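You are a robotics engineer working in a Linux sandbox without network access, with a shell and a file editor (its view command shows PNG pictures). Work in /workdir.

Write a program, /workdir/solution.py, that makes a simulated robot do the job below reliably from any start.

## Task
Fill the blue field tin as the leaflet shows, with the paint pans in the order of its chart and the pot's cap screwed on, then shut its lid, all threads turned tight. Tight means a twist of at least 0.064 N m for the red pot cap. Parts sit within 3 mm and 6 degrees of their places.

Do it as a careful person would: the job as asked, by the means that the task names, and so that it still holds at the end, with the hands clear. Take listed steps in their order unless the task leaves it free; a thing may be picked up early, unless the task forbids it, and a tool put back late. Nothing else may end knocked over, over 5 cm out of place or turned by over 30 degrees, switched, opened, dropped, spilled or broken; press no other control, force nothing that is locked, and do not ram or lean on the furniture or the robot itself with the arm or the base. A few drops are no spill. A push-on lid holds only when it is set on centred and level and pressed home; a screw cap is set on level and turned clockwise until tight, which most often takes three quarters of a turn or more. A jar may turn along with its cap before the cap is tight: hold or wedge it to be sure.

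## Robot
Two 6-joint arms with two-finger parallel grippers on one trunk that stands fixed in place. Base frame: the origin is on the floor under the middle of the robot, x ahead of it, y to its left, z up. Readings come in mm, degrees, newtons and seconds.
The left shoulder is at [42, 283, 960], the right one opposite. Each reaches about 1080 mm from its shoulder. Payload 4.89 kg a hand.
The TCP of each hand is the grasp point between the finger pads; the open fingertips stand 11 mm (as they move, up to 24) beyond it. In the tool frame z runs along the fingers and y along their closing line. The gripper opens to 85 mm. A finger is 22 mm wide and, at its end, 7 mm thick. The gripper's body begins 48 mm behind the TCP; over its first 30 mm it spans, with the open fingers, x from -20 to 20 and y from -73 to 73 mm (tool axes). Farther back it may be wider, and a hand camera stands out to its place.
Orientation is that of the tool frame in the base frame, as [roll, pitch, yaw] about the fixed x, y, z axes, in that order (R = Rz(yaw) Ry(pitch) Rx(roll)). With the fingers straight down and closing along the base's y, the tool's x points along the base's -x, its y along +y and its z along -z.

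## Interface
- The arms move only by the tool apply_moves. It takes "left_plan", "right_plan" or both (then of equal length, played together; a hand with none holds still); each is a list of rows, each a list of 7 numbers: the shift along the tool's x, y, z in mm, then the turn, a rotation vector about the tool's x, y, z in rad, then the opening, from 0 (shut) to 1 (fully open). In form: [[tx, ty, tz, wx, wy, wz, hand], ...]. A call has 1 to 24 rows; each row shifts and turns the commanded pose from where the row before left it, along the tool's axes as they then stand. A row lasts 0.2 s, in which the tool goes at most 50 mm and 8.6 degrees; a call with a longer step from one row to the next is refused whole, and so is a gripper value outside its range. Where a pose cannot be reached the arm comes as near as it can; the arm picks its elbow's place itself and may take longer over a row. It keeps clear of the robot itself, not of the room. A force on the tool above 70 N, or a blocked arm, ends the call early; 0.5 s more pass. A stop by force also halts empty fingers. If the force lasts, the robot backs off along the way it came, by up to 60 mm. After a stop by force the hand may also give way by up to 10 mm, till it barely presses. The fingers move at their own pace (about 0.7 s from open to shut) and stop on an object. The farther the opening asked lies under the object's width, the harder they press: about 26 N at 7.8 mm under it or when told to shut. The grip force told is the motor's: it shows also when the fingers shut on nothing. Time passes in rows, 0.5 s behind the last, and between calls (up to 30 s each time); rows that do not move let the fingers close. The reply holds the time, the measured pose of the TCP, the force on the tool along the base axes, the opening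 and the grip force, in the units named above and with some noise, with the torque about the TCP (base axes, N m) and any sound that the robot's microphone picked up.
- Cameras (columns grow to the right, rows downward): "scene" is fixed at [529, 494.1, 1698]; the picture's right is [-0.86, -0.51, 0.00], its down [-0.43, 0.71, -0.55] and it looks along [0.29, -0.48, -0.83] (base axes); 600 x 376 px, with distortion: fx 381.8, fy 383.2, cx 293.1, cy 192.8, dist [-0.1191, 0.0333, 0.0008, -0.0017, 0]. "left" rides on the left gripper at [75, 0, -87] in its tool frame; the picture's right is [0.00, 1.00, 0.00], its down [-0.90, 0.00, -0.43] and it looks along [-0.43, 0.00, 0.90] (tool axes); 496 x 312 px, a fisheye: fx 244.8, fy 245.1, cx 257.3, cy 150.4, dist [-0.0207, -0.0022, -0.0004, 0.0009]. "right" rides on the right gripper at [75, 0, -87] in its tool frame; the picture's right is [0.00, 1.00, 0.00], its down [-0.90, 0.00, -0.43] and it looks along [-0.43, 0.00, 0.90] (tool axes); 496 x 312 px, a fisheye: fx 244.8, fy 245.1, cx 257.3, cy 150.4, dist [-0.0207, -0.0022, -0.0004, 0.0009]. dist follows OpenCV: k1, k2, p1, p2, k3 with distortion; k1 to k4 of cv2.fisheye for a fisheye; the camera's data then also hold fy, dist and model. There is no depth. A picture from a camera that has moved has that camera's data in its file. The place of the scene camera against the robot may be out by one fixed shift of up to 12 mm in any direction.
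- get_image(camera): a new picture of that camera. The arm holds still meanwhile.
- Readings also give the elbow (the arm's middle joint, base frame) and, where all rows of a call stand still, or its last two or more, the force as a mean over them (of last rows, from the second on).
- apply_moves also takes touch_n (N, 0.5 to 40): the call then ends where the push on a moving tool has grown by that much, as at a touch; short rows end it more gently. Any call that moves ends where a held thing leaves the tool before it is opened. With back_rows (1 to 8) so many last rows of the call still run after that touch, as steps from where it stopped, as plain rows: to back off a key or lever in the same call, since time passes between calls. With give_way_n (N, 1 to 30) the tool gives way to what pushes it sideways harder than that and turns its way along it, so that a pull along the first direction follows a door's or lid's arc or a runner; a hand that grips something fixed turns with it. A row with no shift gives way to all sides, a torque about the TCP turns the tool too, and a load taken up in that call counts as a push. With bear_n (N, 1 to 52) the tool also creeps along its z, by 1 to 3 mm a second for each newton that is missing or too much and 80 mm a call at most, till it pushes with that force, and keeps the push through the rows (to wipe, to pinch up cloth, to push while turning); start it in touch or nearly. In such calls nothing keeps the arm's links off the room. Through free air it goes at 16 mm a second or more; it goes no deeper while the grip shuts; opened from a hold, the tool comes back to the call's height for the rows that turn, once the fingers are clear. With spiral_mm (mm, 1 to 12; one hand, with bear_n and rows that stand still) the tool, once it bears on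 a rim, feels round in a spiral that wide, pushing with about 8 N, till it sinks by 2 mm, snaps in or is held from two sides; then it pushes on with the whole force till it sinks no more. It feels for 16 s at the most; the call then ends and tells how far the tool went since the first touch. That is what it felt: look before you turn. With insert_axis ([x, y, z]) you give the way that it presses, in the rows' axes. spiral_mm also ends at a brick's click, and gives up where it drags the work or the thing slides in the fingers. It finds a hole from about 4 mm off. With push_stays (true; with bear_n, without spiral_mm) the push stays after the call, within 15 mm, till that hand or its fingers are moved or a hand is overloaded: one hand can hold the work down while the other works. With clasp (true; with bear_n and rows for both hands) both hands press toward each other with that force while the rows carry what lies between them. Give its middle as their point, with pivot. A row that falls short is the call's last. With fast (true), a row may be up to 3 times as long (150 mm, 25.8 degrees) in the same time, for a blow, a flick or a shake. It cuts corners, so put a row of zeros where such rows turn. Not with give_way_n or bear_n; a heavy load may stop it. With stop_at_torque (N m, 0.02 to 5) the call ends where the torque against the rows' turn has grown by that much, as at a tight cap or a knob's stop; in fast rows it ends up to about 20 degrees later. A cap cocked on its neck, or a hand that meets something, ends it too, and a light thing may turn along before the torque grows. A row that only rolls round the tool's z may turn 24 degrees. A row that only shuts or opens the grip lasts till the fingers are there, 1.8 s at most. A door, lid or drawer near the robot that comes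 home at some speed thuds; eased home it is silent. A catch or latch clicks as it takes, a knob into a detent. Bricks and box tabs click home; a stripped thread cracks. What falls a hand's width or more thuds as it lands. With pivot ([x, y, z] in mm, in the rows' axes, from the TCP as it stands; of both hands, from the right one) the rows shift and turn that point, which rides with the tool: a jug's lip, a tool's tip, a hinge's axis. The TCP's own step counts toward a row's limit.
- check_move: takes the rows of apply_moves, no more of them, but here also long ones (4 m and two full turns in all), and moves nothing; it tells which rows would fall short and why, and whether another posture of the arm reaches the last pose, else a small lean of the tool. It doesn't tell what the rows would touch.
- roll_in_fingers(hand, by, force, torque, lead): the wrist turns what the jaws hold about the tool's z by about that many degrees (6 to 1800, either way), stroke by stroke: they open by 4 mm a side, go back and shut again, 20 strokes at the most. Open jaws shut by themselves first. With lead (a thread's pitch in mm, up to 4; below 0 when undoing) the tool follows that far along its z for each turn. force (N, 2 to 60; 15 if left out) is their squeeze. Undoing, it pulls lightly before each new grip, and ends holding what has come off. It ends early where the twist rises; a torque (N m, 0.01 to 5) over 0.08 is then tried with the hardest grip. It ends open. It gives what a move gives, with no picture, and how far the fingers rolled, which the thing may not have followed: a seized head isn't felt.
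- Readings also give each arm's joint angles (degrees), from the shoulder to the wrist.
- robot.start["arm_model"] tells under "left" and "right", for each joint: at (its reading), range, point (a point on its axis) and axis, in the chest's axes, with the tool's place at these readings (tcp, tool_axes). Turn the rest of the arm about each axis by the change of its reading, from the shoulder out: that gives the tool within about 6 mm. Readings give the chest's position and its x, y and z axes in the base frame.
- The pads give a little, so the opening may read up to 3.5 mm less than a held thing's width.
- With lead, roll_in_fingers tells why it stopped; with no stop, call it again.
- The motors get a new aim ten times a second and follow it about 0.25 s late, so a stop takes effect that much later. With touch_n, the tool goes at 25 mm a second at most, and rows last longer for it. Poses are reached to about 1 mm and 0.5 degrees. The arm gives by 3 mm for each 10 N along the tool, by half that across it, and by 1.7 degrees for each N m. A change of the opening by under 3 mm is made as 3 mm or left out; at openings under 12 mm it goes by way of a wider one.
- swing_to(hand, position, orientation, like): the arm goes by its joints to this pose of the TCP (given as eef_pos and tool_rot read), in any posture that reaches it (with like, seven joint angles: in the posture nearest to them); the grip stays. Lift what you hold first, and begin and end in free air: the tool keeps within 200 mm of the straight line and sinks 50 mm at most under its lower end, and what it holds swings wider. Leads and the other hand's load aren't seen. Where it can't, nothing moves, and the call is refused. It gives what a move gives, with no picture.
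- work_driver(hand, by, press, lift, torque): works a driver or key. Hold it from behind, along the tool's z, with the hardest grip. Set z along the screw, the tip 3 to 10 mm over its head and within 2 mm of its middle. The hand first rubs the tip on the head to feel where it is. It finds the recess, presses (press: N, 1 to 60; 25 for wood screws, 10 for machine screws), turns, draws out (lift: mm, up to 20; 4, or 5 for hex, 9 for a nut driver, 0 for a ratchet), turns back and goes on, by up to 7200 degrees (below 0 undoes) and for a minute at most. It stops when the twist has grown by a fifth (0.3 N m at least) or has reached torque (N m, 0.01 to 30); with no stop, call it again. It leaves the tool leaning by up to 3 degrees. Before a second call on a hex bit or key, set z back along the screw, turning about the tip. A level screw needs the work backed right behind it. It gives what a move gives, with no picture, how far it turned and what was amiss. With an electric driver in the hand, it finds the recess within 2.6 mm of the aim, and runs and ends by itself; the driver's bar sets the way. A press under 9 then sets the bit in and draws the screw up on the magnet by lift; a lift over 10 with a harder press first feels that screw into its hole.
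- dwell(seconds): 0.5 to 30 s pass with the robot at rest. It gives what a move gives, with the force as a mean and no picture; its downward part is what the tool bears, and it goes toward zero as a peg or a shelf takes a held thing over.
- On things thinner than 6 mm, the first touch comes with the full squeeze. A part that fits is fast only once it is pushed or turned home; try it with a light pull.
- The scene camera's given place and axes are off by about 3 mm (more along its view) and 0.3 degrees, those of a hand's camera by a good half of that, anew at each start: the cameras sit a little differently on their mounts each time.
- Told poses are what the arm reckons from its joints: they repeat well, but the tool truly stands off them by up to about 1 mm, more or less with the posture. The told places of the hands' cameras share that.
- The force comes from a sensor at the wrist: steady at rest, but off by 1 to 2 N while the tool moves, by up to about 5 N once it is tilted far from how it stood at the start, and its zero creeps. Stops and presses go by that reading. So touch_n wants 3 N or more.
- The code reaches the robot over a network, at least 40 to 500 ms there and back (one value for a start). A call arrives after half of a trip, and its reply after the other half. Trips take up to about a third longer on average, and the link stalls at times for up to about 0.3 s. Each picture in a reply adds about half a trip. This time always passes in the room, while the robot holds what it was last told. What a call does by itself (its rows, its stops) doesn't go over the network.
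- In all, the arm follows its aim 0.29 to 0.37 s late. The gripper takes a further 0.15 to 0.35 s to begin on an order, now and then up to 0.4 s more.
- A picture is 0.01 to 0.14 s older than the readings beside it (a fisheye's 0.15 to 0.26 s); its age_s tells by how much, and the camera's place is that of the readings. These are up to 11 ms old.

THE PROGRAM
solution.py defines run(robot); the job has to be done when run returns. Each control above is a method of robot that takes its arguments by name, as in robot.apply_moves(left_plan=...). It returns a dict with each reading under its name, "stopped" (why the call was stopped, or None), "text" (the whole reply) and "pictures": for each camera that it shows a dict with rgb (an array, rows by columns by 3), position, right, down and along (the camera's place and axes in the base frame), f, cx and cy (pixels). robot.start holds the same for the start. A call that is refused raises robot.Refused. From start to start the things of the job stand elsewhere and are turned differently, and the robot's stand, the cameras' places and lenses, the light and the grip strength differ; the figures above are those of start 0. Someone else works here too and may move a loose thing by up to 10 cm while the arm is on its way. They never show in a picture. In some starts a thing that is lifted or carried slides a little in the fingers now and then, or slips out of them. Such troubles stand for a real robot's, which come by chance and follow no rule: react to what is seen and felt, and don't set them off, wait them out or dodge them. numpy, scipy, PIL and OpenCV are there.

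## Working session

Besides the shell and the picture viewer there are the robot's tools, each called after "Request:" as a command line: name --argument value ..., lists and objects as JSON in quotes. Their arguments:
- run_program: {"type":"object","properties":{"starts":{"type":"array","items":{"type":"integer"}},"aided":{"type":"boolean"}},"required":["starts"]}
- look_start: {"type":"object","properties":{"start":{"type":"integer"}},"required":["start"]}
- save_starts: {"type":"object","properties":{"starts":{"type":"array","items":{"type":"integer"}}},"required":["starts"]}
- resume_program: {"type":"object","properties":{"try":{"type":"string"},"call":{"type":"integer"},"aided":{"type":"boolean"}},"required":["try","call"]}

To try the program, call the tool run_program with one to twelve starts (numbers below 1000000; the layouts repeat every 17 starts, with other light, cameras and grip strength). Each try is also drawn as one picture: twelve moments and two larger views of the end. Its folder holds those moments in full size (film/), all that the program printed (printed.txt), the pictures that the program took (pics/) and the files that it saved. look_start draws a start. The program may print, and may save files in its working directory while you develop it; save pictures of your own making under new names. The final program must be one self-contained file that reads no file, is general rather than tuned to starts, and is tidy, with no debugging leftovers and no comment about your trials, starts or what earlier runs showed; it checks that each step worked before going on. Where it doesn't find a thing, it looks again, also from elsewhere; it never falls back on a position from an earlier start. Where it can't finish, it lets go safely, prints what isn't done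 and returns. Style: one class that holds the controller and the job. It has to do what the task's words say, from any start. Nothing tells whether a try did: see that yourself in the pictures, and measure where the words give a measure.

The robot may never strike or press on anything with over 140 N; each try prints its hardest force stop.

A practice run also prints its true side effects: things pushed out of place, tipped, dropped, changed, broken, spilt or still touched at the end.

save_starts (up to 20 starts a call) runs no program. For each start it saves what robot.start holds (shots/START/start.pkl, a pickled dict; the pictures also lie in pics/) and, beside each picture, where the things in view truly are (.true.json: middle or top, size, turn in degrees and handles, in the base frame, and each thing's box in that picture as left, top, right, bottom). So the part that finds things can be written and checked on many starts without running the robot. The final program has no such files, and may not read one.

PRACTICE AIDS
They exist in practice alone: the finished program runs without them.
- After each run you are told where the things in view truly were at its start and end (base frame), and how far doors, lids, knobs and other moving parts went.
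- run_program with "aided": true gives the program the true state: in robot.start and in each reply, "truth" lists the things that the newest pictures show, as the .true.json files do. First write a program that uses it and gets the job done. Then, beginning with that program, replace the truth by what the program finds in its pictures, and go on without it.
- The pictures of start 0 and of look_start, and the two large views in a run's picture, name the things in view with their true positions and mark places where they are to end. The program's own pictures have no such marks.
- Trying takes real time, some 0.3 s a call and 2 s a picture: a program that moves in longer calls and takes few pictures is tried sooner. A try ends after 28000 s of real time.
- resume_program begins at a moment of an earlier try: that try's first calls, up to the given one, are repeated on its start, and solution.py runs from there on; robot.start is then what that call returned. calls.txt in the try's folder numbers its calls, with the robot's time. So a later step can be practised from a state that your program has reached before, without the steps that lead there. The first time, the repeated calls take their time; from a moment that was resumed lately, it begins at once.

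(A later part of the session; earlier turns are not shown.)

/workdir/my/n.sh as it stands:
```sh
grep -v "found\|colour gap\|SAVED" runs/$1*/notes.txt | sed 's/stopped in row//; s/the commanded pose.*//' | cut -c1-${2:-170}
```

Request:
run_program --starts '[103,110,117,131,132,133,134,135,136,137,138,147]'

```text
start 103: the program ran to its end; ended at 1165 s after 547 calls; force stops 0; side effects: none; picture: runs/034_start103/film.png
truly, at the start (base frame, mm): blue field tin middle [788.0, -5.0, 769.0], turned -90.0 degrees; yellow paint pan middle [872.0, -397.0, 756.0], turned 164.0 degrees; orange paint pan middle [866.0, 383.0, 756.0], turned 180.0 degrees; red paint pan middle [885.0, -239.0, 764.0], turned 175.0 degrees; pink paint pan middle [799.0, 273.0, 764.0], turned 2.0 degrees; purple paint pan middle [726.0, 164.0, 764.0], turned -78.0 degrees; blue paint pan middle [731.0, -220.0, 764.0], turned 75.0 degrees; teal paint pan middle [767.0, 344.0, 764.0], turned -84.0 degrees; green paint pan middle [924.0, -215.0, 764.0], turned 89.0 degrees; beige paint pan middle [759.0, 249.0, 764.0], turned -138.0 degrees; brown paint pan middle [826.0, -335.0, 764.0], turned 148.0 degrees; grey paint pan middle [869.0, -321.0, 764.0], turned 4.0 degrees; black paint pan middle [863.0, 269.0, 764.0], turned -20.0 degrees; small wiping sponge middle [787.0, 395.0, 758.0], turned -54.0 degrees; little mixing dish middle [831.0, 188.0, 765.0], turned 125.0 degrees; square water pot middle [925.0, -293.0, 770.0], turned -79.0 degrees
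truly, at the end (base frame, mm): blue field tin middle [790.0, -5.0, 769.0], turned -90.0 degrees; yellow paint pan middle [816.0, 63.0, 768.0], turned -90.0 degrees; orange paint pan middle [816.0, 41.0, 768.0], turned -90.0 degrees; red paint pan middle [816.0, 19.0, 768.0], turned 90.0 degrees; pink paint pan middle [816.0, -4.0, 768.0], turned 90.0 degrees; purple paint pan middle [816.0, -27.0, 768.0], turned 90.0 degrees; blue paint pan middle [816.0, -49.0, 768.0], turned -90.0 degrees; teal paint pan middle [762.0, 63.0, 768.0], turned 90.0 degrees; green paint pan middle [762.0, 41.0, 768.0], turned 90.0 degrees; beige paint pan middle [762.0, 18.0, 768.0], turned -90.0 degrees; brown paint pan middle [762.0, -4.0, 768.0], turned -91.0 degrees; grey paint pan middle [762.0, -26.0, 768.0], turned 90.0 degrees; black paint pan middle [762.0, -49.0, 768.0], turned 90.0 degrees; small wiping sponge middle [759.0, 93.0, 770.0], turned -90.0 degrees; little mixing dish middle [760.0, -93.0, 769.0], turned -140.0 degrees; square water pot middle [818.0, -92.0, 774.0], turned -2.0 degrees
Trying again: the pot is not where it was.
The tin is filled and shut.
real 1694 s, 546 calls, 123 pictures

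start 110: the program ran to its end; ended at 1191 s after 591 calls; force stops 0; side effects: none; picture: runs/034_start110/film.png
truly, at the start (base frame, mm): blue field tin middle [688.0, -5.0, 769.0], turned -90.0 degrees; yellow paint pan middle [687.0, -217.0, 764.0], turned -15.0 degrees; orange paint pan middle [657.0, 264.0, 764.0], turned -90.0 degrees; red paint pan middle [827.0, -288.0, 764.0], turned -83.0 degrees; pink paint pan middle [748.0, 336.0, 764.0], turned 126.0 degrees; purple paint pan middle [693.0, 185.0, 764.0], turned -13.0 degrees; blue paint pan middle [848.0, -139.0, 761.0], turned 153.0 degrees; teal paint pan middle [643.0, 178.0, 764.0], turned 113.0 degrees; green paint pan middle [762.0, -225.0, 764.0], turned -137.0 degrees; beige paint pan middle [735.0, 158.0, 764.0], turned 109.0 degrees; brown paint pan middle [626.0, -159.0, 764.0], turned 147.0 degrees; grey paint pan middle [708.0, -386.0, 756.0], turned -93.0 degrees; black paint pan middle [672.0, 379.0, 760.0], turned -67.0 degrees; small wiping sponge middle [623.0, 319.0, 766.0], turned -42.0 degrees; little mixing dish middle [804.0, 373.0, 762.0], turned 3.0 degrees; square water pot middle [811.0, -348.0, 770.0], turned -132.0 degrees
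truly, at the end (base frame, mm): blue field tin middle [692.0, -5.0, 769.0], turned -90.0 degrees; yellow paint pan middle [718.0, 63.0, 768.0], turned 90.0 degrees; orange paint pan middle [718.0, 41.0, 768.0], turned 90.0 degrees; red paint pan middle [718.0, 18.0, 768.0], turned 90.0 degrees; pink paint pan middle [718.0, -5.0, 768.0], turned -90.0 degrees; purple paint pan middle [718.0, -27.0, 768.0], turned -89.0 degrees; blue paint pan middle [719.0, -49.0, 768.0], turned 90.0 degrees; teal paint pan middle [664.0, 63.0, 768.0], turned -89.0 degrees; green paint pan middle [664.0, 41.0, 768.0], turned -89.0 degrees; beige paint pan middle [664.0, 18.0, 768.0], turned 91.0 degrees; brown paint pan middle [664.0, -5.0, 768.0], turned 90.0 degrees; grey paint pan middle [664.0, -27.0, 768.0], turned -89.0 degrees; black paint pan middle [665.0, -50.0, 768.0], turned -90.0 degrees; small wiping sponge middle [661.0, 92.0, 770.0], turned -90.0 degrees; little mixing dish middle [662.0, -93.0, 769.0], turned 91.0 degrees; square water pot middle [721.0, -92.0, 774.0], turned 179.0 degrees
The tin is filled and shut.
real 1790 s, 590 calls, 131 pictures

start 117: the program ran to its end; ended at 1102 s after 534 calls; force stops 0; side effects: none; picture: runs/034_start117/film.png
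truly, at the start (base frame, mm): blue field tin middle [788.0, 45.0, 769.0], turned -90.0 degrees; yellow paint pan middle [826.0, -150.0, 764.0], turned -123.0 degrees; orange paint pan middle [759.0, 215.0, 764.0], turned -156.0 degrees; red paint pan middle [740.0, -116.0, 764.0], turned 81.0 degrees; pink paint pan middle [728.0, 284.0, 764.0], turned -98.0 degrees; purple paint pan middle [749.0, 428.0, 761.0], turned 49.0 degrees; blue paint pan middle [820.0, -354.0, 756.0], turned 169.0 degrees; teal paint pan middle [831.0, 439.0, 756.0], turned -146.0 degrees; green paint pan middle [719.0, -237.0, 764.0], turned -29.0 degrees; beige paint pan middle [826.0, 213.0, 764.0], turned -177.0 degrees; brown paint pan middle [744.0, -323.0, 764.0], turned 156.0 degrees; grey paint pan middle [815.0, -265.0, 764.0], turned 155.0 degrees; black paint pan middle [857.0, 381.0, 764.0], turned 125.0 degrees; small wiping sponge middle [773.0, 261.0, 766.0], turned 96.0 degrees; little mixing dish middle [859.0, 323.0, 765.0], turned 171.0 degrees; square water pot middle [920.0, -267.0, 770.0], turned 92.0 degrees
truly, at the end (base frame, mm): blue field tin middle [792.0, 46.0, 769.0], turned -90.0 degrees; yellow paint pan middle [818.0, 114.0, 768.0], turned -90.0 degrees; orange paint pan middle [818.0, 91.0, 768.0], turned -90.0 degrees; red paint pan middle [818.0, 69.0, 768.0], turned -90.0 degrees; pink paint pan middle [818.0, 47.0, 768.0], turned 90.0 degrees; purple paint pan middle [818.0, 24.0, 768.0], turned -90.0 degrees; blue paint pan middle [818.0, 2.0, 768.0], turned 90.0 degrees; teal paint pan middle [764.0, 114.0, 768.0], turned -90.0 degrees; green paint pan middle [764.0, 91.0, 768.0], turned 90.0 degrees; beige paint pan middle [764.0, 69.0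, 768.0], turned 90.0 degrees; brown paint pan middle [764.0, 46.0, 768.0], turned -90.0 degrees; grey paint pan middle [764.0, 24.0, 768.0], turned 90.0 degrees; black paint pan middle [764.0, 1.0, 768.0], turned -90.0 degrees; small wiping sponge middle [761.0, 143.0, 770.0], turned 90.0 degrees; little mixing dish middle [762.0, -42.0, 769.0], turned 75.0 degrees; square water pot middle [820.0, -41.0, 774.0], turned 179.0 degrees
Trying again: the paint pan 12 is not where it was.
The tin is filled and shut.
real 1621 s, 533 calls, 120 pictures

start 131: the program ran to its end; ended at 867 s after 504 calls; force stops 0; side effects: none; picture: runs/034_start131/film.png
truly, at the start (base frame, mm): blue field tin middle [788.0, 95.0, 769.0], turned -90.0 degrees; yellow paint pan middle [724.0, -126.0, 764.0], turned 28.0 degrees; orange paint pan middle [847.0, 377.0, 764.0], turned 149.0 degrees; red paint pan middle [836.0, -169.0, 764.0], turned -177.0 degrees; pink paint pan middle [904.0, 461.0, 764.0], turned 83.0 degrees; purple paint pan middle [757.0, 260.0, 764.0], turned -90.0 degrees; blue paint pan middle [934.0, -160.0, 764.0], turned -175.0 degrees; teal paint pan middle [801.0, 491.0, 756.0], turned 168.0 degrees; green paint pan middle [842.0, -304.0, 756.0], turned 73.0 degrees; beige paint pan middle [754.0, 360.0, 764.0], turned 82.0 degrees; brown paint pan middle [843.0, -226.0, 764.0], turned 156.0 degrees; grey paint pan middle [896.0, -79.0, 764.0], turned -175.0 degrees; black paint pan middle [812.0, 264.0, 764.0], turned -74.0 degrees; small wiping sponge middle [743.0, 312.0, 766.0], turned 43.0 degrees; little mixing dish middle [853.0, 495.0, 757.0], turned -90.0 degrees; square water pot middle [722.0, -230.0,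 770.0], turned -36.0 degrees
truly, at the end (base frame, mm): blue field tin middle [792.0, 96.0, 769.0], turned -90.0 degrees; yellow paint pan middle [818.0, 164.0, 768.0], turned 90.0 degrees; orange paint pan middle [818.0, 142.0, 768.0], turned 90.0 degrees; red paint pan middle [818.0, 120.0, 768.0], turned -90.0 degrees; pink paint pan middle [818.0, 97.0, 768.0], turned 90.0 degrees; purple paint pan middle [818.0, 74.0, 768.0], turned 90.0 degrees; blue paint pan middle [818.0, 52.0, 768.0], turned -90.0 degrees; teal paint pan middle [764.0, 164.0, 768.0], turned 90.0 degrees; green paint pan middle [764.0, 142.0, 768.0], turned 90.0 degrees; beige paint pan middle [764.0, 119.0, 768.0], turned -90.0 degrees; brown paint pan middle [764.0, 97.0, 768.0], turned -90.0 degrees; grey paint pan middle [764.0, 74.0, 768.0], turned -90.0 degrees; black paint pan middle [764.0, 51.0, 768.0], turned 90.0 degrees; small wiping sponge middle [761.0, 194.0, 770.0], turned 90.0 degrees; little mixing dish middle [762.0, 8.0, 769.0], turned -66.0 degrees; square water pot middle [820.0, 9.0, 774.0], turned 89.0 degrees
The tin is filled and shut.
real 1319 s, 503 calls, 111 pictures

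start 132: the program ran to its end; ended at 1253 s after 632 calls; force stops 0; side effects: none; picture: runs/034_start132/film.png
truly, at the start (base frame, mm): blue field tin middle [688.0, -55.0, 769.0], turned -90.0 degrees; yellow paint pan middle [790.0, -384.0, 764.0], turned 85.0 degrees; orange paint pan middle [639.0, 345.0, 756.0], turned -148.0 degrees; red paint pan middle [747.0, -259.0, 764.0], turned -162.0 degrees; pink paint pan middle [690.0, 343.0, 756.0], turned -85.0 degrees; purple paint pan middle [633.0, 231.0, 764.0], turned -21.0 degrees; blue paint pan middle [758.0, -208.0, 764.0], turned -31.0 degrees; teal paint pan middle [678.0, 228.0, 764.0], turned 139.0 degrees; green paint pan middle [636.0, -451.0, 756.0], turned -10.0 degrees; beige paint pan middle [764.0, 239.0, 764.0], turned -139.0 degrees; brown paint pan middle [657.0, -220.0, 764.0], turned -90.0 degrees; grey paint pan middle [804.0, -439.0, 756.0], turned 75.0 degrees; black paint pan middle [741.0, 101.0, 764.0], turned 36.0 degrees; small wiping sponge middle [627.0, 183.0, 766.0], turned -15.0 degrees; little mixing dish middle [779.0, 306.0, 765.0], turned -83.0 degrees; square water pot middle [831.0, -213.0, 770.0], turned -144.0 degrees
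truly, at the end (base frame, mm): blue field tin middle [695.0, -54.0, 769.0], turned -90.0 degrees; yellow paint pan middle [720.0, 14.0, 768.0], turned -90.0 degrees; orange paint pan middle [720.0, -9.0, 768.0], turned 90.0 degrees; red paint pan middle [720.0, -30.0, 768.0], turned 90.0 degrees; pink paint pan middle [721.0, -54.0, 768.0], turned -90.0 degrees; purple paint pan middle [721.0, -76.0, 768.0], turned -89.0 degrees; blue paint pan middle [721.0, -98.0, 768.0], turned -89.0 degrees; teal paint pan middle [666.0, 14.0, 768.0], turned 90.0 degrees; green paint pan middle [666.0, -8.0, 768.0], turned -90.0 degrees; beige paint pan middle [666.0, -31.0, 768.0], turned -90.0 degrees; brown paint pan middle [667.0, -54.0, 768.0], turned 90.0 degrees; grey paint pan middle [667.0, -76.0, 768.0], turned -90.0 degrees; black paint pan middle [667.0, -99.0, 768.0], turned 91.0 degrees; small wiping sponge middle [663.0, 44.0, 770.0], turned -90.0 degrees; little mixing dish middle [665.0, -142.0, 769.0], turned -165.0 degrees; square water pot middle [723.0, -141.0, 774.0], turned -1.0 degrees
Trying again: the left hand did not get through: stopped in row 6 (left hand): the held thing left the tool; the commanded pose is now the measured one.
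The tin is filled and shut.
real 1792 s, 631 calls, 135 pictures

start 133: the program ran to its end; ended at 1058 s after 628 calls; force stops 0; side effects: none; picture: runs/034_start133/film.png
truly, at the start (base frame, mm): blue field tin middle [638.0, -5.0, 769.0], turned -90.0 degrees; yellow paint pan middle [768.0, -287.0, 764.0], turned -83.0 degrees; orange paint pan middle [683.0, 262.0, 764.0], turned -136.0 degrees; red paint pan middle [568.0, -367.0, 764.0], turned 140.0 degrees; pink paint pan middle [740.0, 361.0, 764.0], turned -61.0 degrees; purple paint pan middle [579.0, 182.0, 764.0], turned 158.0 degrees; blue paint pan middle [692.0, -390.0, 760.0], turned -147.0 degrees; teal paint pan middle [641.0, 384.0, 756.0], turned 121.0 degrees; green paint pan middle [728.0, -163.0, 764.0], turned 130.0 degrees; beige paint pan middle [710.0, 212.0, 764.0], turned 138.0 degrees; brown paint pan middle [641.0, -194.0, 764.0], turned -31.0 degrees; grey paint pan middle [687.0, -228.0, 764.0], turned -14.0 degrees; black paint pan middle [654.0, 200.0, 764.0], turned 106.0 degrees; small wiping sponge middle [599.0, 286.0, 766.0], turned 8.0 degrees; little mixing dish middle [675.0, 325.0, 765.0], turned -90.0 degrees; square water pot middle [620.0, -373.0, 770.0], turned 48.0 degrees
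truly, at the end (base frame, mm): blue field tin middle [641.0, -4.0, 769.0], turned -90.0 degrees; yellow paint pan middle [667.0, 65.0, 768.0], turned 90.0 degrees; orange paint pan middle [667.0, 42.0, 768.0], turned -90.0 degrees; red paint pan middle [666.0, 20.0, 768.0], turned -90.0 degrees; pink paint pan middle [666.0, -3.0, 768.0], turned 90.0 degrees; purple paint pan middle [666.0, -26.0, 768.0], turned 90.0 degrees; blue paint pan middle [666.0, -48.0, 768.0], turned 89.0 degrees; teal paint pan middle [613.0, 65.0, 768.0], turned 90.0 degrees; green paint pan middle [613.0, 42.0, 768.0], turned -90.0 degrees; beige paint pan middle [613.0, 19.0, 768.0], turned -90.0 degrees; brown paint pan middle [612.0, -3.0, 768.0], turned -90.0 degrees; grey paint pan middle [612.0, -26.0, 768.0], turned 90.0 degrees; black paint pan middle [612.0, -48.0, 768.0], turned -90.0 degrees; small wiping sponge middle [610.0, 94.0, 770.0], turned 90.0 degrees; little mixing dish middle [610.0, -91.0, 769.0], turned -3.0 degrees; square water pot middle [668.0, -91.0, 774.0], turned -2.0 degrees
The tin is filled and shut.
real 1545 s, 627 calls, 128 pictures

start 134: the program ran to its end; ended at 895 s after 516 calls; force stops 0; side effects: none; picture: runs/034_start134/film.png
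truly, at the start (base frame, mm): blue field tin middle [788.0, 45.0, 769.0], turned -90.0 degrees; yellow paint pan middle [826.0, -150.0, 764.0], turned -123.0 degrees; orange paint pan middle [759.0, 215.0, 764.0], turned -156.0 degrees; red paint pan middle [740.0, -116.0, 764.0], turned 81.0 degrees; pink paint pan middle [728.0, 284.0, 764.0], turned -98.0 degrees; purple paint pan middle [749.0, 428.0, 761.0], turned 49.0 degrees; blue paint pan middle [820.0, -354.0, 756.0], turned 169.0 degrees; teal paint pan middle [831.0, 439.0, 756.0], turned -146.0 degrees; green paint pan middle [719.0, -237.0, 764.0], turned -29.0 degrees; beige paint pan middle [826.0, 213.0, 764.0], turned -177.0 degrees; brown paint pan middle [744.0, -323.0, 764.0], turned 156.0 degrees; grey paint pan middle [815.0, -265.0, 764.0], turned 155.0 degrees; black paint pan middle [857.0, 381.0, 764.0], turned 125.0 degrees; small wiping sponge middle [773.0, 261.0, 766.0], turned 96.0 degrees; little mixing dish middle [859.0, 323.0, 765.0], turned 171.0 degrees; square water pot middle [920.0, -267.0, 770.0], turned 92.0 degrees
truly, at the end (base frame, mm): blue field tin middle [791.0, 45.0, 769.0], turned -90.0 degrees; yellow paint pan middle [817.0, 114.0, 768.0], turned -90.0 degrees; orange paint pan middle [817.0, 91.0, 768.0], turned -90.0 degrees; red paint pan middle [817.0, 69.0, 768.0], turned -90.0 degrees; pink paint pan middle [817.0, 46.0, 768.0], turned 90.0 degrees; purple paint pan middle [817.0, 23.0, 768.0], turned 90.0 degrees; blue paint pan middle [817.0, 2.0, 768.0], turned 90.0 degrees; teal paint pan middle [763.0, 114.0, 768.0], turned -90.0 degrees; green paint pan middle [763.0, 91.0, 768.0], turned -90.0 degrees; beige paint pan middle [763.0, 68.0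, 768.0], turned -90.0 degrees; brown paint pan middle [763.0, 46.0, 768.0], turned -90.0 degrees; grey paint pan middle [763.0, 24.0, 768.0], turned -90.0 degrees; black paint pan middle [763.0, 1.0, 768.0], turned -90.0 degrees; small wiping sponge middle [760.0, 143.0, 770.0], turned 90.0 degrees; little mixing dish middle [761.0, -42.0, 769.0], turned -103.0 degrees; square water pot middle [819.0, -42.0, 774.0], turned 179.0 degrees
The tin is filled and shut.
real 1302 s, 515 calls, 113 pictures

start 135: the program ran to its end; ended at 1111 s after 610 calls; force stops 0; side effects: none; picture: runs/034_start135/film.png
truly, at the start (base frame, mm): blue field tin middle [688.0, -105.0, 769.0], turned -90.0 degrees; yellow paint pan middle [779.0, -411.0, 764.0], turned -10.0 degrees; orange paint pan middle [715.0, 59.0, 764.0], turned -12.0 degrees; red paint pan middle [625.0, -483.0, 760.0], turned 93.0 degrees; pink paint pan middle [725.0, 112.0, 764.0], turned -90.0 degrees; purple paint pan middle [629.0, 55.0, 764.0], turned 83.0 degrees; blue paint pan middle [801.0, -489.0, 761.0], turned -149.0 degrees; teal paint pan middle [807.0, 274.0, 760.0], turned 87.0 degrees; green paint pan middle [672.0, -416.0, 764.0], turned 132.0 degrees; beige paint pan middle [669.0, 233.0, 764.0], turned 79.0 degrees; brown paint pan middle [673.0, -318.0, 764.0], turned -59.0 degrees; grey paint pan middle [838.0, -369.0, 764.0], turned -173.0 degrees; black paint pan middle [641.0, 109.0, 764.0], turned -13.0 degrees; small wiping sponge middle [646.0, 282.0, 762.0], turned -50.0 degrees; little mixing dish middle [746.0, 259.0, 765.0], turned 162.0 degrees; square water pot middle [793.0, -268.0, 770.0], turned 67.0 degrees
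truly, at the end (base frame, mm): blue field tin middle [740.0, -118.0, 769.0], turned -92.0 degrees; yellow paint pan middle [768.0, -51.0, 768.0], turned 88.0 degrees; orange paint pan middle [768.0, -73.0, 768.0], turned 88.0 degrees; red paint pan middle [767.0, -95.0, 768.0], turned 88.0 degrees; pink paint pan middle [766.0, -118.0, 768.0], turned -92.0 degrees; purple paint pan middle [766.0, -141.0, 768.0], turned 88.0 degrees; blue paint pan middle [765.0, -163.0, 768.0], turned 89.0 degrees; teal paint pan middle [714.0, -49.0, 768.0], turned -92.0 degrees; green paint pan middle [714.0, -71.0, 768.0], turned 89.0 degrees; beige paint pan middle [713.0, -94.0, 768.0], turned -92.0 degrees; brown paint pan middle [712.0, -116.0, 768.0], turned 88.0 degrees; grey paint pan middle [712.0, -139.0, 768.0], turned -91.0 degrees; black paint pan middle [711.0, -161.0, 768.0], turned 88.0 degrees; small wiping sponge middle [713.0, -19.0, 770.0], turned 88.0 degrees; little mixing dish middle [708.0, -205.0, 769.0], turned -109.0 degrees; square water pot middle [765.0, -206.0, 774.0], turned -93.0 degrees
The tin is filled and shut.
real 1647 s, 609 calls, 125 pictures

start 136: the program ran to its end; ended at 1260 s after 634 calls; force stops 0; side effects: none; picture: runs/034_start136/film.png
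truly, at the start (base frame, mm): blue field tin middle [788.0, -55.0, 769.0], turned -90.0 degrees; yellow paint pan middle [912.0, -415.0, 764.0], turned 11.0 degrees; orange paint pan middle [821.0, 325.0, 760.0], turned -84.0 degrees; red paint pan middle [800.0, -326.0, 764.0], turned -73.0 degrees; pink paint pan middle [795.0, 171.0, 764.0], turned 178.0 degrees; purple paint pan middle [735.0, 148.0, 764.0], turned 93.0 degrees; blue paint pan middle [719.0, -343.0, 764.0], turned -8.0 degrees; teal paint pan middle [810.0, 114.0, 764.0], turned -93.0 degrees; green paint pan middle [897.0, -325.0, 764.0], turned 116.0 degrees; beige paint pan middle [863.0, 151.0, 764.0], turned 159.0 degrees; brown paint pan middle [771.0, -439.0, 759.0], turned -98.0 degrees; grey paint pan middle [801.0, -382.0, 764.0], turned 113.0 degrees; black paint pan middle [775.0, 242.0, 764.0], turned -173.0 degrees; small wiping sponge middle [732.0, 328.0, 763.0], turned 30.0 degrees; little mixing dish middle [905.0, 334.0, 757.0], turned 95.0 degrees; square water pot middle [907.0, -246.0, 770.0], turned -78.0 degrees
truly, at the end (base frame, mm): blue field tin middle [791.0, -54.0, 769.0], turned -90.0 degrees; yellow paint pan middle [817.0, 14.0, 768.0], turned 90.0 degrees; orange paint pan middle [817.0, -8.0, 768.0], turned -90.0 degrees; red paint pan middle [817.0, -31.0, 768.0], turned 90.0 degrees; pink paint pan middle [817.0, -53.0, 768.0], turned 90.0 degrees; purple paint pan middle [817.0, -76.0, 768.0], turned 90.0 degrees; blue paint pan middle [817.0, -98.0, 768.0], turned 90.0 degrees; teal paint pan middle [763.0, 14.0, 768.0], turned -90.0 degrees; green paint pan middle [763.0, -8.0, 768.0], turned 90.0 degrees; beige paint pan middle [763.0, -31.0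, 768.0], turned -90.0 degrees; brown paint pan middle [763.0, -53.0, 768.0], turned 90.0 degrees; grey paint pan middle [763.0, -76.0, 768.0], turned 90.0 degrees; black paint pan middle [763.0, -98.0, 768.0], turned -90.0 degrees; small wiping sponge middle [760.0, 44.0, 770.0], turned 90.0 degrees; little mixing dish middle [760.0, -141.0, 769.0], turned -84.0 degrees; square water pot middle [818.0, -141.0, 774.0], turned 89.0 degrees
Trying again: the right hand did not get through: stopped in row 8 (right hand): the held thing left the tool; the commanded pose is now the measured one.
Trying again: the paint pan 10 cannot be taken where it lies.
Trying again: the left hand did not get through: stopped in row 6 (left hand): the held thing left the tool; the commanded pose is now the measured one.
Trying again: the left hand did not get through: stopped in row 14 (left hand): the held thing left the tool; the commanded pose is now the measured one.
The tin is filled and shut.
real 1998 s, 633 calls, 150 pictures

start 137: the program ran to its end; ended at 883 s after 516 calls; force stops 0; side effects: none; picture: runs/034_start137/film.png
truly, at the start (base frame, mm): blue field tin middle [788.0, -5.0, 769.0], turned -90.0 degrees; yellow paint pan middle [872.0, -397.0, 756.0], turned 164.0 degrees; orange paint pan middle [866.0, 383.0, 756.0], turned 180.0 degrees; red paint pan middle [885.0, -239.0, 764.0], turned 175.0 degrees; pink paint pan middle [799.0, 273.0, 764.0], turned 2.0 degrees; purple paint pan middle [726.0, 164.0, 764.0], turned -78.0 degrees; blue paint pan middle [731.0, -220.0, 764.0], turned 75.0 degrees; teal paint pan middle [767.0, 344.0, 764.0], turned -84.0 degrees; green paint pan middle [924.0, -215.0, 764.0], turned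 89.0 degrees; beige paint pan middle [759.0, 249.0, 764.0], turned -138.0 degrees; brown paint pan middle [826.0, -335.0, 764.0], turned 148.0 degrees; grey paint pan middle [869.0, -321.0, 764.0], turned 4.0 degrees; black paint pan middle [863.0, 269.0, 764.0], turned -20.0 degrees; small wiping sponge middle [787.0, 395.0, 758.0], turned -54.0 degrees; little mixing dish middle [831.0, 188.0, 765.0], turned 125.0 degrees; square water pot middle [925.0, -293.0, 770.0], turned -79.0 degrees
truly, at the end (base frame, mm): blue field tin middle [792.0, -5.0, 769.0], turned -90.0 degrees; yellow paint pan middle [818.0, 64.0, 768.0], turned -90.0 degrees; orange paint pan middle [818.0, 41.0, 768.0], turned -90.0 degrees; red paint pan middle [818.0, 19.0, 768.0], turned -90.0 degrees; pink paint pan middle [818.0, -4.0, 768.0], turned 90.0 degrees; purple paint pan middle [818.0, -27.0, 768.0], turned 90.0 degrees; blue paint pan middle [818.0, -49.0, 768.0], turned 90.0 degrees; teal paint pan middle [764.0, 64.0, 768.0], turned -90.0 degrees; green paint pan middle [764.0, 41.0, 768.0], turned -90.0 degrees; beige paint pan middle [764.0, 18.0, 768.0], turned -90.0 degrees; brown paint pan middle [764.0, -4.0, 768.0], turned -90.0 degrees; grey paint pan middle [764.0, -27.0, 768.0], turned 90.0 degrees; black paint pan middle [764.0, -49.0, 768.0], turned 90.0 degrees; small wiping sponge middle [761.0, 93.0, 770.0], turned 90.0 degrees; little mixing dish middle [762.0, -92.0, 769.0], turned 34.0 degrees; square water pot middle [820.0, -92.0, 774.0], turned -1.0 degrees
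The tin is filled and shut.
real 1301 s, 515 calls, 111 pictures

start 138: the program ran to its end; ended at 926 s after 527 calls; force stops 0; side effects: none; picture: runs/034_start138/film.png
truly, at the start (base frame, mm): blue field tin middle [738.0, -55.0, 769.0], turned -90.0 degrees; yellow paint pan middle [723.0, -324.0, 764.0], turned 98.0 degrees; orange paint pan middle [670.0, 95.0, 764.0], turned -173.0 degrees; red paint pan middle [876.0, -247.0, 764.0], turned 159.0 degrees; pink paint pan middle [731.0, 106.0, 764.0], turned 130.0 degrees; purple paint pan middle [700.0, 157.0, 764.0], turned 21.0 degrees; blue paint pan middle [675.0, -319.0, 764.0], turned 71.0 degrees; teal paint pan middle [768.0, 197.0, 764.0], turned -75.0 degrees; green paint pan middle [750.0, -450.0, 756.0], turned -55.0 degrees; beige paint pan middle [730.0, 336.0, 756.0], turned 148.0 degrees; brown paint pan middle [799.0, -317.0, 764.0], turned 44.0 degrees; grey paint pan middle [868.0, -343.0, 764.0], turned -138.0 degrees; black paint pan middle [685.0, 281.0, 764.0], turned 152.0 degrees; small wiping sponge middle [803.0, 340.0, 758.0], turned 152.0 degrees; little mixing dish middle [775.0, 275.0, 765.0], turned -90.0 degrees; square water pot middle [828.0, -241.0, 770.0], turned -153.0 degrees
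truly, at the end (base frame, mm): blue field tin middle [742.0, -55.0, 769.0], turned -90.0 degrees; yellow paint pan middle [767.0, 14.0, 768.0], turned -90.0 degrees; orange paint pan middle [768.0, -9.0, 768.0], turned -90.0 degrees; red paint pan middle [768.0, -31.0, 768.0], turned 90.0 degrees; pink paint pan middle [768.0, -54.0, 768.0], turned -90.0 degrees; purple paint pan middle [768.0, -76.0, 768.0], turned -90.0 degrees; blue paint pan middle [768.0, -99.0, 768.0], turned 90.0 degrees; teal paint pan middle [713.0, 13.0, 768.0], turned 90.0 degrees; green paint pan middle [714.0, -9.0, 768.0], turned -90.0 degrees; beige paint pan middle [714.0, -32.0, 768.0], turned -90.0 degrees; brown paint pan middle [714.0, -54.0, 768.0], turned -90.0 degrees; grey paint pan middle [714.0, -76.0, 768.0], turned 90.0 degrees; black paint pan middle [714.0, -99.0, 768.0], turned -90.0 degrees; small wiping sponge middle [711.0, 43.0, 770.0], turned -90.0 degrees; little mixing dish middle [712.0, -142.0, 769.0], turned -179.0 degrees; square water pot middle [770.0, -142.0, 774.0], turned -1.0 degrees
Trying again: the paint pan 6 is not where it was.
The tin is filled and shut.
real 1321 s, 526 calls, 118 pictures

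start 147: the program ran to its end; ended at 2894 s after 990 calls; force stops 0; side effects: none; picture: runs/034_start147/film.png
truly, at the start (base frame, mm): blue field tin middle [863.0, -15.0, 769.0], turned 89.0 degrees; yellow paint pan middle [782.0, -230.0, 764.0], turned -30.0 degrees; orange paint pan middle [721.0, 222.0, 764.0], turned 147.0 degrees; red paint pan middle [732.0, -273.0, 764.0], turned 21.0 degrees; pink paint pan middle [721.0, 334.0, 764.0], turned 15.0 degrees; purple paint pan middle [820.0, 238.0, 764.0], turned -103.0 degrees; blue paint pan middle [874.0, -165.0, 764.0], turned -67.0 degrees; teal paint pan middle [734.0, 383.0, 756.0], turned -136.0 degrees; green paint pan middle [821.0, -345.0, 764.0], turned 124.0 degrees; beige paint pan middle [766.0, 311.0, 764.0], turned -148.0 degrees; brown paint pan middle [794.0, -162.0, 764.0], turned 106.0 degrees; grey paint pan middle [722.0, -395.0, 756.0], turned 48.0 degrees; black paint pan middle [760.0, 200.0, 764.0], turned -177.0 degrees; small wiping sponge middle [882.0, 392.0, 758.0], turned -52.0 degrees; little mixing dish middle [822.0, 346.0, 765.0], turned 56.0 degrees; square water pot middle [781.0, -290.0, 770.0], turned -85.0 degrees
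truly, at the end (base frame, mm): blue field tin middle [840.0, -49.0, 769.0], turned 49.0 degrees; yellow paint pan middle [775.0, -84.0, 768.0], turned 49.0 degrees; orange paint pan middle [791.0, -68.0, 768.0], turned -131.0 degrees; red paint pan middle [806.0, -50.0, 768.0], turned 49.0 degrees; pink paint pan middle [820.0, -34.0, 768.0], turned 49.0 degrees; purple paint pan middle [835.0, -17.0, 768.0], turned 49.0 degrees; blue paint pan middle [850.0, 1.0, 768.0], turned 49.0 degrees; teal paint pan middle [816.0, -120.0, 768.0], turned 48.0 degrees; green paint pan middle [831.0, -103.0, 768.0], turned 49.0 degrees; beige paint pan middle [846.0, -86.0, 768.0], turned -131.0 degrees; brown paint pan middle [860.0, -69.0, 768.0], turned 49.0 degrees; grey paint pan middle [876.0, -52.0, 768.0], turned 49.0 degrees; black paint pan middle [890.0, -35.0, 768.0], turned -131.0 degrees; small wiping sponge middle [798.0, -144.0, 770.0], turned 49.0 degrees; little mixing dish middle [822.0, 346.0, 765.0], turned 56.0 degrees; square water pot middle [781.0, -290.0, 770.0], turned -85.0 degrees
truly, parts that move: field tin lid turns from 0 (shut) to 118 (open) degrees: 118 at the start, 118 to 118 on the way, 118 at the end
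Trying again: the paint pan 7 cannot be taken where it lies.
Trying again: the paint pan 7 cannot be taken where it lies.
Trying again: the paint pan 7 cannot be taken where it lies.
Trying again: the paint pan 7 cannot be taken where it lies.
Trying again: the paint pan 7 cannot be taken where it lies.
Trying again: the paint pan 7 cannot be taken where it lies.
Trying again: the paint pan 7 cannot be taken where it lies.
Trying again: the paint pan 7 cannot be taken where it lies.
Trying again: the paint pan 7 cannot be taken where it lies.
Trying again: the paint pan 7 cannot be taken where it lies.
Trying again: the paint pan 7 cannot be taken where it lies.
Trying again: the paint pan 7 cannot be taken where it lies.
Trying again: the fingers meet something on their way to the pan.
Trying again: the fingers did not shut well on the sponge.
Trying again: the dish cannot be taken where it lies.
Trying again: the dish cannot be taken where it lies.
Trying again: the dish cannot be taken where it lies.
Trying again: the dish cannot be taken where it lies.
Trying again: the dish cannot be taken where it lies.
Trying again: the dish cannot be taken where it lies.
Trying again: the dish cannot be taken where it lies.
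Trying again: the dish cannot be taken where it lies.
Trying again: the dish cannot be taken where it lies.
Trying again: the dish cannot be taken where it lies.
Trying again: the dish cannot be taken where it lies.
Trying again: the dish cannot be taken where it lies.
Trying again: the dish cannot be taken where it lies.
Trying again: the dish cannot be taken where it lies.
Trying again: the dish cannot be taken where it lies.
Trying again: the dish cannot be taken where it lies.
Trying again: the dish cannot be taken where it lies.
Trying again: the dish cannot be taken where it lies.
Trying again: the dish cannot be taken where it lies.
Trying again: the dish cannot be taken where it lies.
Trying again: the dish cannot be taken where it lies.
Trying again: the dish cannot be taken where it lies.
Trying again: the dish cannot be taken where it lies.
Trying again: the dish cannot be taken where it lies.
Giving up: the dish could not be put in.
Not done: the dish is not in its place; the pot is not in its place; the cap is not in its place; the brush is not in its place; the lid is not shut.
real 4348 s, 989 calls, 321 pictures
```

```bash
cd /workdir; sh my/n.sh 034_start147 190 | awk 'NR<=175' | grep -v "close look\|held\|lift" | head -130
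```

```text
   4     8 p0   search tin 0.74 81.18 (([861.9, -17. , 757.6]), 179)
   6    11 p1   search tin 0.81 94.56 (([862.2, -17.4, 757.5]), 179)
   8    15 p2   tin 0.75 [ 0.2 -3.3 -0. ]
  10    19 p3   tin 0.66 [-0.4  2.8  0.1]
  12    23 p4   tin 0.74 [ 0.8 -2.5 -0.2]
  15    32 p5   tin 0.90 [-3.1 -0.9 -0. ]
  19    46 p5   felt [-0.2  0.1 10. ] [-0.2  0.6  0.6]
  20    48 p5   felt [-0.2  0.1 10. ] [0.1 0.3 0.9]
  21    49 p5   calibrated [863.7 -15.5 757.7   0.   -0.  179.3] [ 2.   1.2 -0.   0.  -0.1 -0. ] 0.73
  23    51 p6   tin 0.79 [-0.3 -0.1 -0. ]
  34    72 p10  tin 0.85 [-0.5  0.5 -0. ]
  37    82 p11  tin 0.74 [1.2 0.1 0. ]
  40    91 p12  tin 0.83 [-1.1 -0.   0. ]
  42    95 p13  tin 0.81 [ 0.   0.8 -0. ]
  45   103 p13  felt [1.7 0.1 8.6] [-0.9 -0.2  1. ]
  46   105 p13  felt [1.5 0.3 8.6] [ 0.2 -0.7  0.4]
  47   106 p13  calibrated [863.9 -16.5 757.3   0.    0.  179.2] [-0.4  0.5  1.4 -0.  -0.   0. ] 0.79
  49   108 p14  tin 0.83 [-0.5 -0.2 -0. ]
  60   144 p19  tin 0.69 [ 0.5  0.2 -0.1]
  60   144 p19  PLAN paint pan 1 right True 3.60 flat [ -0.  -0.   0. -31.] [-0.   0.   0.  89.1] 44.00 [-10.    0.   23.3]
  67   157 p20  gripped 30.10 33.80 [ 0.7  0.5 -0.3 -0.1 -0.  -0.1]
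  71   165 p22  tin 0.69 [-0.1 -0.4 -0. ]
  77   176 p22  pressed [0.1 0.  0.5] [ 0.7  0.2 -0.4] [-2.8 -1.8 14.2] [17. 20.  5.] 89.17
  83   184 p24  tin 0.66 [0.1 0.3 0. ]
  83   184 p24  check paint pan 1 0.90 [ 0.4  0.5  0.1  0.   0.  -0.2]
  83   184 p24  PLAN paint pan 2 left True 5.11 flat [  5.5   8.3  -0.  -33.7] [-10.    0.2   0.   89.1] 44.00 [ 0.1  0.  25.3]
  92   202 p25  gripped 30.10 33.80 [ 0.2  0.5  0.1  0.1  0.2 -0.3]
  97   212 p27  tin 0.79 [-0.3 -0.8 -0.1]
 103   222 p27  pressed [ 0.1 -0.3  2.9] [ 0.3 -0.2  0.2] [-1.9  0.8 13.4] [ 5. 14.  1.] 89.07
 109   232 p29  tin 0.69 [ 0.2 -0.1  0.1]
 109   232 p29  check paint pan 2 0.81 [ 0.3 -0.4  1.2 -0.9  0.5 -0.4]
 109   232 p29  PLAN paint pan 3 right True 0.55 flat [-0.   0.   0.  20.9] [-0.   0.   0.  89.2] 44.00 [ 0.   0.  23.3]
 118   251 p30  gripped 30.10 33.30 [-0.8 -0.2  0.5  0.2 -0.1  0.1]
 122   257 p32  tin 0.67 [-0.1  0.8  0. ]
 128   268 p32  pressed [0.  0.1 0.7] [0.7 0.4 0.4] [-1.1 -0.8 14.5] [14. 11.  0.] 89.52
 134   277 p34  tin 0.72 [-0.1  0.1  0.1]
 134   277 p34  check paint pan 3 0.88 [0.3 0.  0.7 0.  0.  0.3]
 134   277 p34  PLAN paint pan 4 left True 0.52 flat [-0.   0.   0.  15.2] [-0.   0.   0.  89.2] 44.00 [ 0.   0.  23.3]
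 143   296 p35  gripped 30.10 33.60 [-0.7  0.  -0.3  0.2 -0.   0. ]
 147   303 p37  tin 0.84 [-0.1 -1.1  0. ]
 153   314 p37  pressed [-0.6 -0.   0.1] [-0.2 -0.2 -0.1] [-1.6  0.8 13.1] [ 6. 19.  0.] 89.48
 159   323 p39  tin 0.71 [ 0.1  0.2 -0. ]
 159   323 p39  check paint pan 4 0.87 [-0.2 -0.8  1.3 -1.2  1.5  1.6]
 159   323 p39  PLAN paint pan 5 left True 0.84 flat [ 0.   0.  -0.  77.6] [-0.   0.   0.  89.2] 44.00 [ 0.   0.  23.3]
 166   335 p40  gripped 30.10 34.00 [ 0.3  0.4 -0.4  0.4 -0.3  0. ]
 170   343 p42  tin 0.66 [-0.3 -0.2  0.2]
 176   353 p42  pressed [ 0.3 -0.4  2.6] [ 0.5 -0.6  0. ] [-3.8  1.9 15.9] [-5. 20. -2.] -90.51
 182   362 p44  tin 0.66 [ 0.1 -0.1 -0. ]
 182   362 p44  check paint pan 5 0.83 [-0.1  0.4  0.5 -0.   0.   0.7]
 182   362 p44  PLAN paint pan 6 right True 3.78 flat [ -0.    0.    0.  -65.9] [ 0.   0.  -0.  89.4] 44.00 [10.   0.  23.3]
 191   381 p45  gripped 30.10 33.50 [-0.4 -0.1 -0.3  0.2 -0.4  0. ]
 195   389 p47  tin 0.77 [-0.2  1.5 -0.2]
 201   400 p47  pressed [-0.1  0.2  0.9] [0.3 0.6 0.7] [-1.4  0.4 13.5] [-2. 16. -1.] 89.33
 208   415 p49  tin 0.74 [ 0.  -0.4  0.1]
 208   415 p49  check paint pan 6 0.93 [ 0.3  0.4  0.8 -0.   0.   0.3]
 214   431 p51  SETBACK the paint pan 7 cannot be taken where it lies
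 217   468 p52  tin 0.79 [ 0.1 -0.7  0.1]
 228   490 p57  SETBACK the paint pan 7 cannot be taken where it lies
 231   527 p58  tin 0.76 [-0.2 -0.1  0. ]
 242   548 p63  SETBACK the paint pan 7 cannot be taken where it lies
 245   586 p64  tin 0.77 [ 0.3 -0.2 -0. ]
 256   607 p69  SETBACK the paint pan 7 cannot be taken where it lies
 259   644 p70  tin 0.77 [-0.1 -0.   0. ]
 270   666 p75  SETBACK the paint pan 7 cannot be taken where it lies
 273   703 p76  tin 0.76 [ 0.1  0.1 -0. ]
 284   724 p81  SETBACK the paint pan 7 cannot be taken where it lies
 287   761 p82  tin 0.78 [-0.2  0.  -0. ]
 298   783 p87  SETBACK the paint pan 7 cannot be taken where it lies
 301   820 p88  tin 0.77 [-0.  -0.1  0.1]
 312   841 p93  SETBACK the paint pan 7 cannot be taken where it lies
 315   878 p94  tin 0.77 [ 0.   0.1 -0. ]
 326   900 p99  SETBACK the paint pan 7 cannot be taken where it lies
 329   937 p100 tin 0.76 [-0. -0.  0.]
 340   958 p105 SETBACK the paint pan 7 cannot be taken where it lies
 343   996 p106 tin 0.77 [0.3 0.  0. ]
 354  1017 p111 SETBACK the paint pan 7 cannot be taken where it lies
 357  1054 p112 tin 0.78 [-0.1 -0.3  0. ]
 368  1076 p117 SETBACK the paint pan 7 cannot be taken where it lies
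 369  1108 p117 PLAN paint pan 8 right True 0.73 flat [  0.    0.   -0.  -56.2] [ 0.   0.  -0.  89.4] 44.00 [ 0.   0.  23.3]
 377  1123 p118 gripped 30.10 33.70 [ 0.6 -0.3 -0.4  0.1  0.   0.3]
 381  1129 p120 tin 0.81 [-0.3  1.  -0.1]
 387  1140 p120 pressed [-0.3 -0.1  0.1] [ 0.2  0.1 -0.1] [-2.1  1.  14.3] [-12.   7.   2.] -91.36
 394  1154 p122 tin 0.76 [0.2 0.4 0. ]
 394  1154 p122 check paint pan 8 0.89 [-0.1  0.1  0.8 -1.7 -0.6  0.3]
 394  1154 p122 PLAN paint pan 9 left True 12.51 flat [-15.9  25.4   0.   32. ] [-30.    0.4   0.   89.2] 44.00 [-7.9  0.  25.3]
 403  1174 p123 gripped 30.10 33.40 [-0.1  0.   0.   0.4 -0.1 -0.1]
 407  1180 p125 tin 0.91 [-0.2 -1.  -0.1]
 412  1189 p125 pressed [0.1 0.  2.3] [0.2 0.1 0. ] [-3.2  0.3 12.1] [ 2. 12.  3.] 88.88
 418  1198 p127 tin 0.74 [-0.  0.  0.]
 418  1198 p127 check paint pan 9 0.84 [ 0.2 -0.1  0.5 -0.   0.   0.1]
 418  1198 p127 PLAN paint pan 10 right True 9.73 flat [ 19.3   5.2  -0.  -74.8] [ 20.   -0.3   0.  -90.8] 44.00 [-9.9  0.  23.3]
 427  1218 p128 gripped 30.10 33.80 [ 0.2  0.8 -0.3  0.2  0.1 -0.2]
 431  1224 p130 tin 0.83 [-0.2  0.9  0.1]
 437  1234 p130 pressed [-0.2 -0.3  3.3] [ 0.1 -0.3  0.1] [-2.2  1.5 15. ] [-4. 10. -5.] -90.30
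 443  1244 p132 tin 0.75 [-0.1 -0.  -0.1]
 443  1244 p132 check paint pan 10 0.92 [0.1 0.3 0.1 0.  0.  0.2]
 443  1244 p132 PLAN paint pan 11 right True 13.23 flat [ 14.9 -13.3   0.   48.2] [20.  -0.3  0.  89.2] 44.00 [ 3.9  0.  25.3]
 451  1259 p133 gripped 30.10 34.10 [-0.3 -0.5 -0.6  0.1  0.   0. ]
 455  1266 p135 tin 0.79 [0.4 0.2 0. ]
 461  1277 p135 pressed [0.5 0.2 0.8] [ 0.4  0.  -0.4] [-0.9 -1.3 14. ] [20. 17. -1.] 89.07
 468  1292 p137 tin 0.76 [-0.5 -0.3 -0. ]
 468  1292 p137 check paint pan 11 0.92 [ 0.1 -0.2 -0.2  0.   0.  -0.2]
 468  1292 p137 PLAN paint pan 12 left True 11.25 flat [-0.6 10.   0.   3.5] [-10.    0.2   0.   89.2] 44.00 [ 8.1  0.  25.3]
 477  1312 p138 gripped 30.10 33.70 [ 0.3 -0.1 -0.6 -0.4 -0.1 -0.2]
 481  1319 p140 tin 0.89 [ 0.3 -0.3  0. ]
 487  1330 p140 pressed [0.1 0.6 0.7] [0.4 0.5 0.4] [-2.9  0.8 12.3] [ 1. 18.  0.] 89.16
 494  1344 p142 tin 0.70 [ 0.  -0.4  0. ]
 494  1344 p142 check paint pan 12 0.89 [ 0.2  0.3  0.5  0.  -0.   0.3]
 494  1344 p142 PLAN paint pan 7 left False 27.01 flat [ -0.    0.    0.  -44.4] [   0.   -0.    0. -120.] 27.00 [-10.   0.  24.]
 501  1385 p143 gripped 18.90 34.50 [ 0.3  0.3  0.3 -0.3 -0.2  0.3]
 515  1410 p147 PLAN paint pan 7 left False 16.29 flat [  -8.7    5.     0.  -119.8] [ 0.  5. -0.  0.] 33.00 [-0.1  0.  24. ]
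 522  1453 p148 gripped 19.20 34.70 [-0.3  0.4 -0.1  0.   0.1  0.1]
 539  1480 p152 PLAN paint pan 7 right True 12.63 flat [ 10.    0.4  -0.  -87.8] [ 10.   -0.1   0.  -90.7] 44.00 [ 8.1  0.  25.3]
 544  1502 p153 felt [ 0.5 -1.3 11.8] [0.8 1.9 4. ]
 545  1504 p153 felt [ 0.3 -1.6 13.4] [ 0.9 -1.3  1.5]
 545  1504 p153 SETBACK the fingers meet something on their way to the pan
 550  1519 p154 tin 0.10 [ 2.4 -0.7 -0.3]
 552  1524 p155 search tin 0.55 29.44 (([840.2, -50.2, 758. ]), 139)
 554  1526 p156 search tin 0.78 91.96 (([840.7, -50.3, 756.8]), 139)
 564  1544 p161 PLAN paint pan 7 left False 14.27 flat [-10.   -0.3   0.  -88.4] [ -5.   -8.7   0.  -30. ] 44.00 [-0.1  0.  23.3]
 571  1585 p162 gripped 30.10 34.60 [ 0.7 -0.2  0.5 -0.   0.1 -0.1]
```

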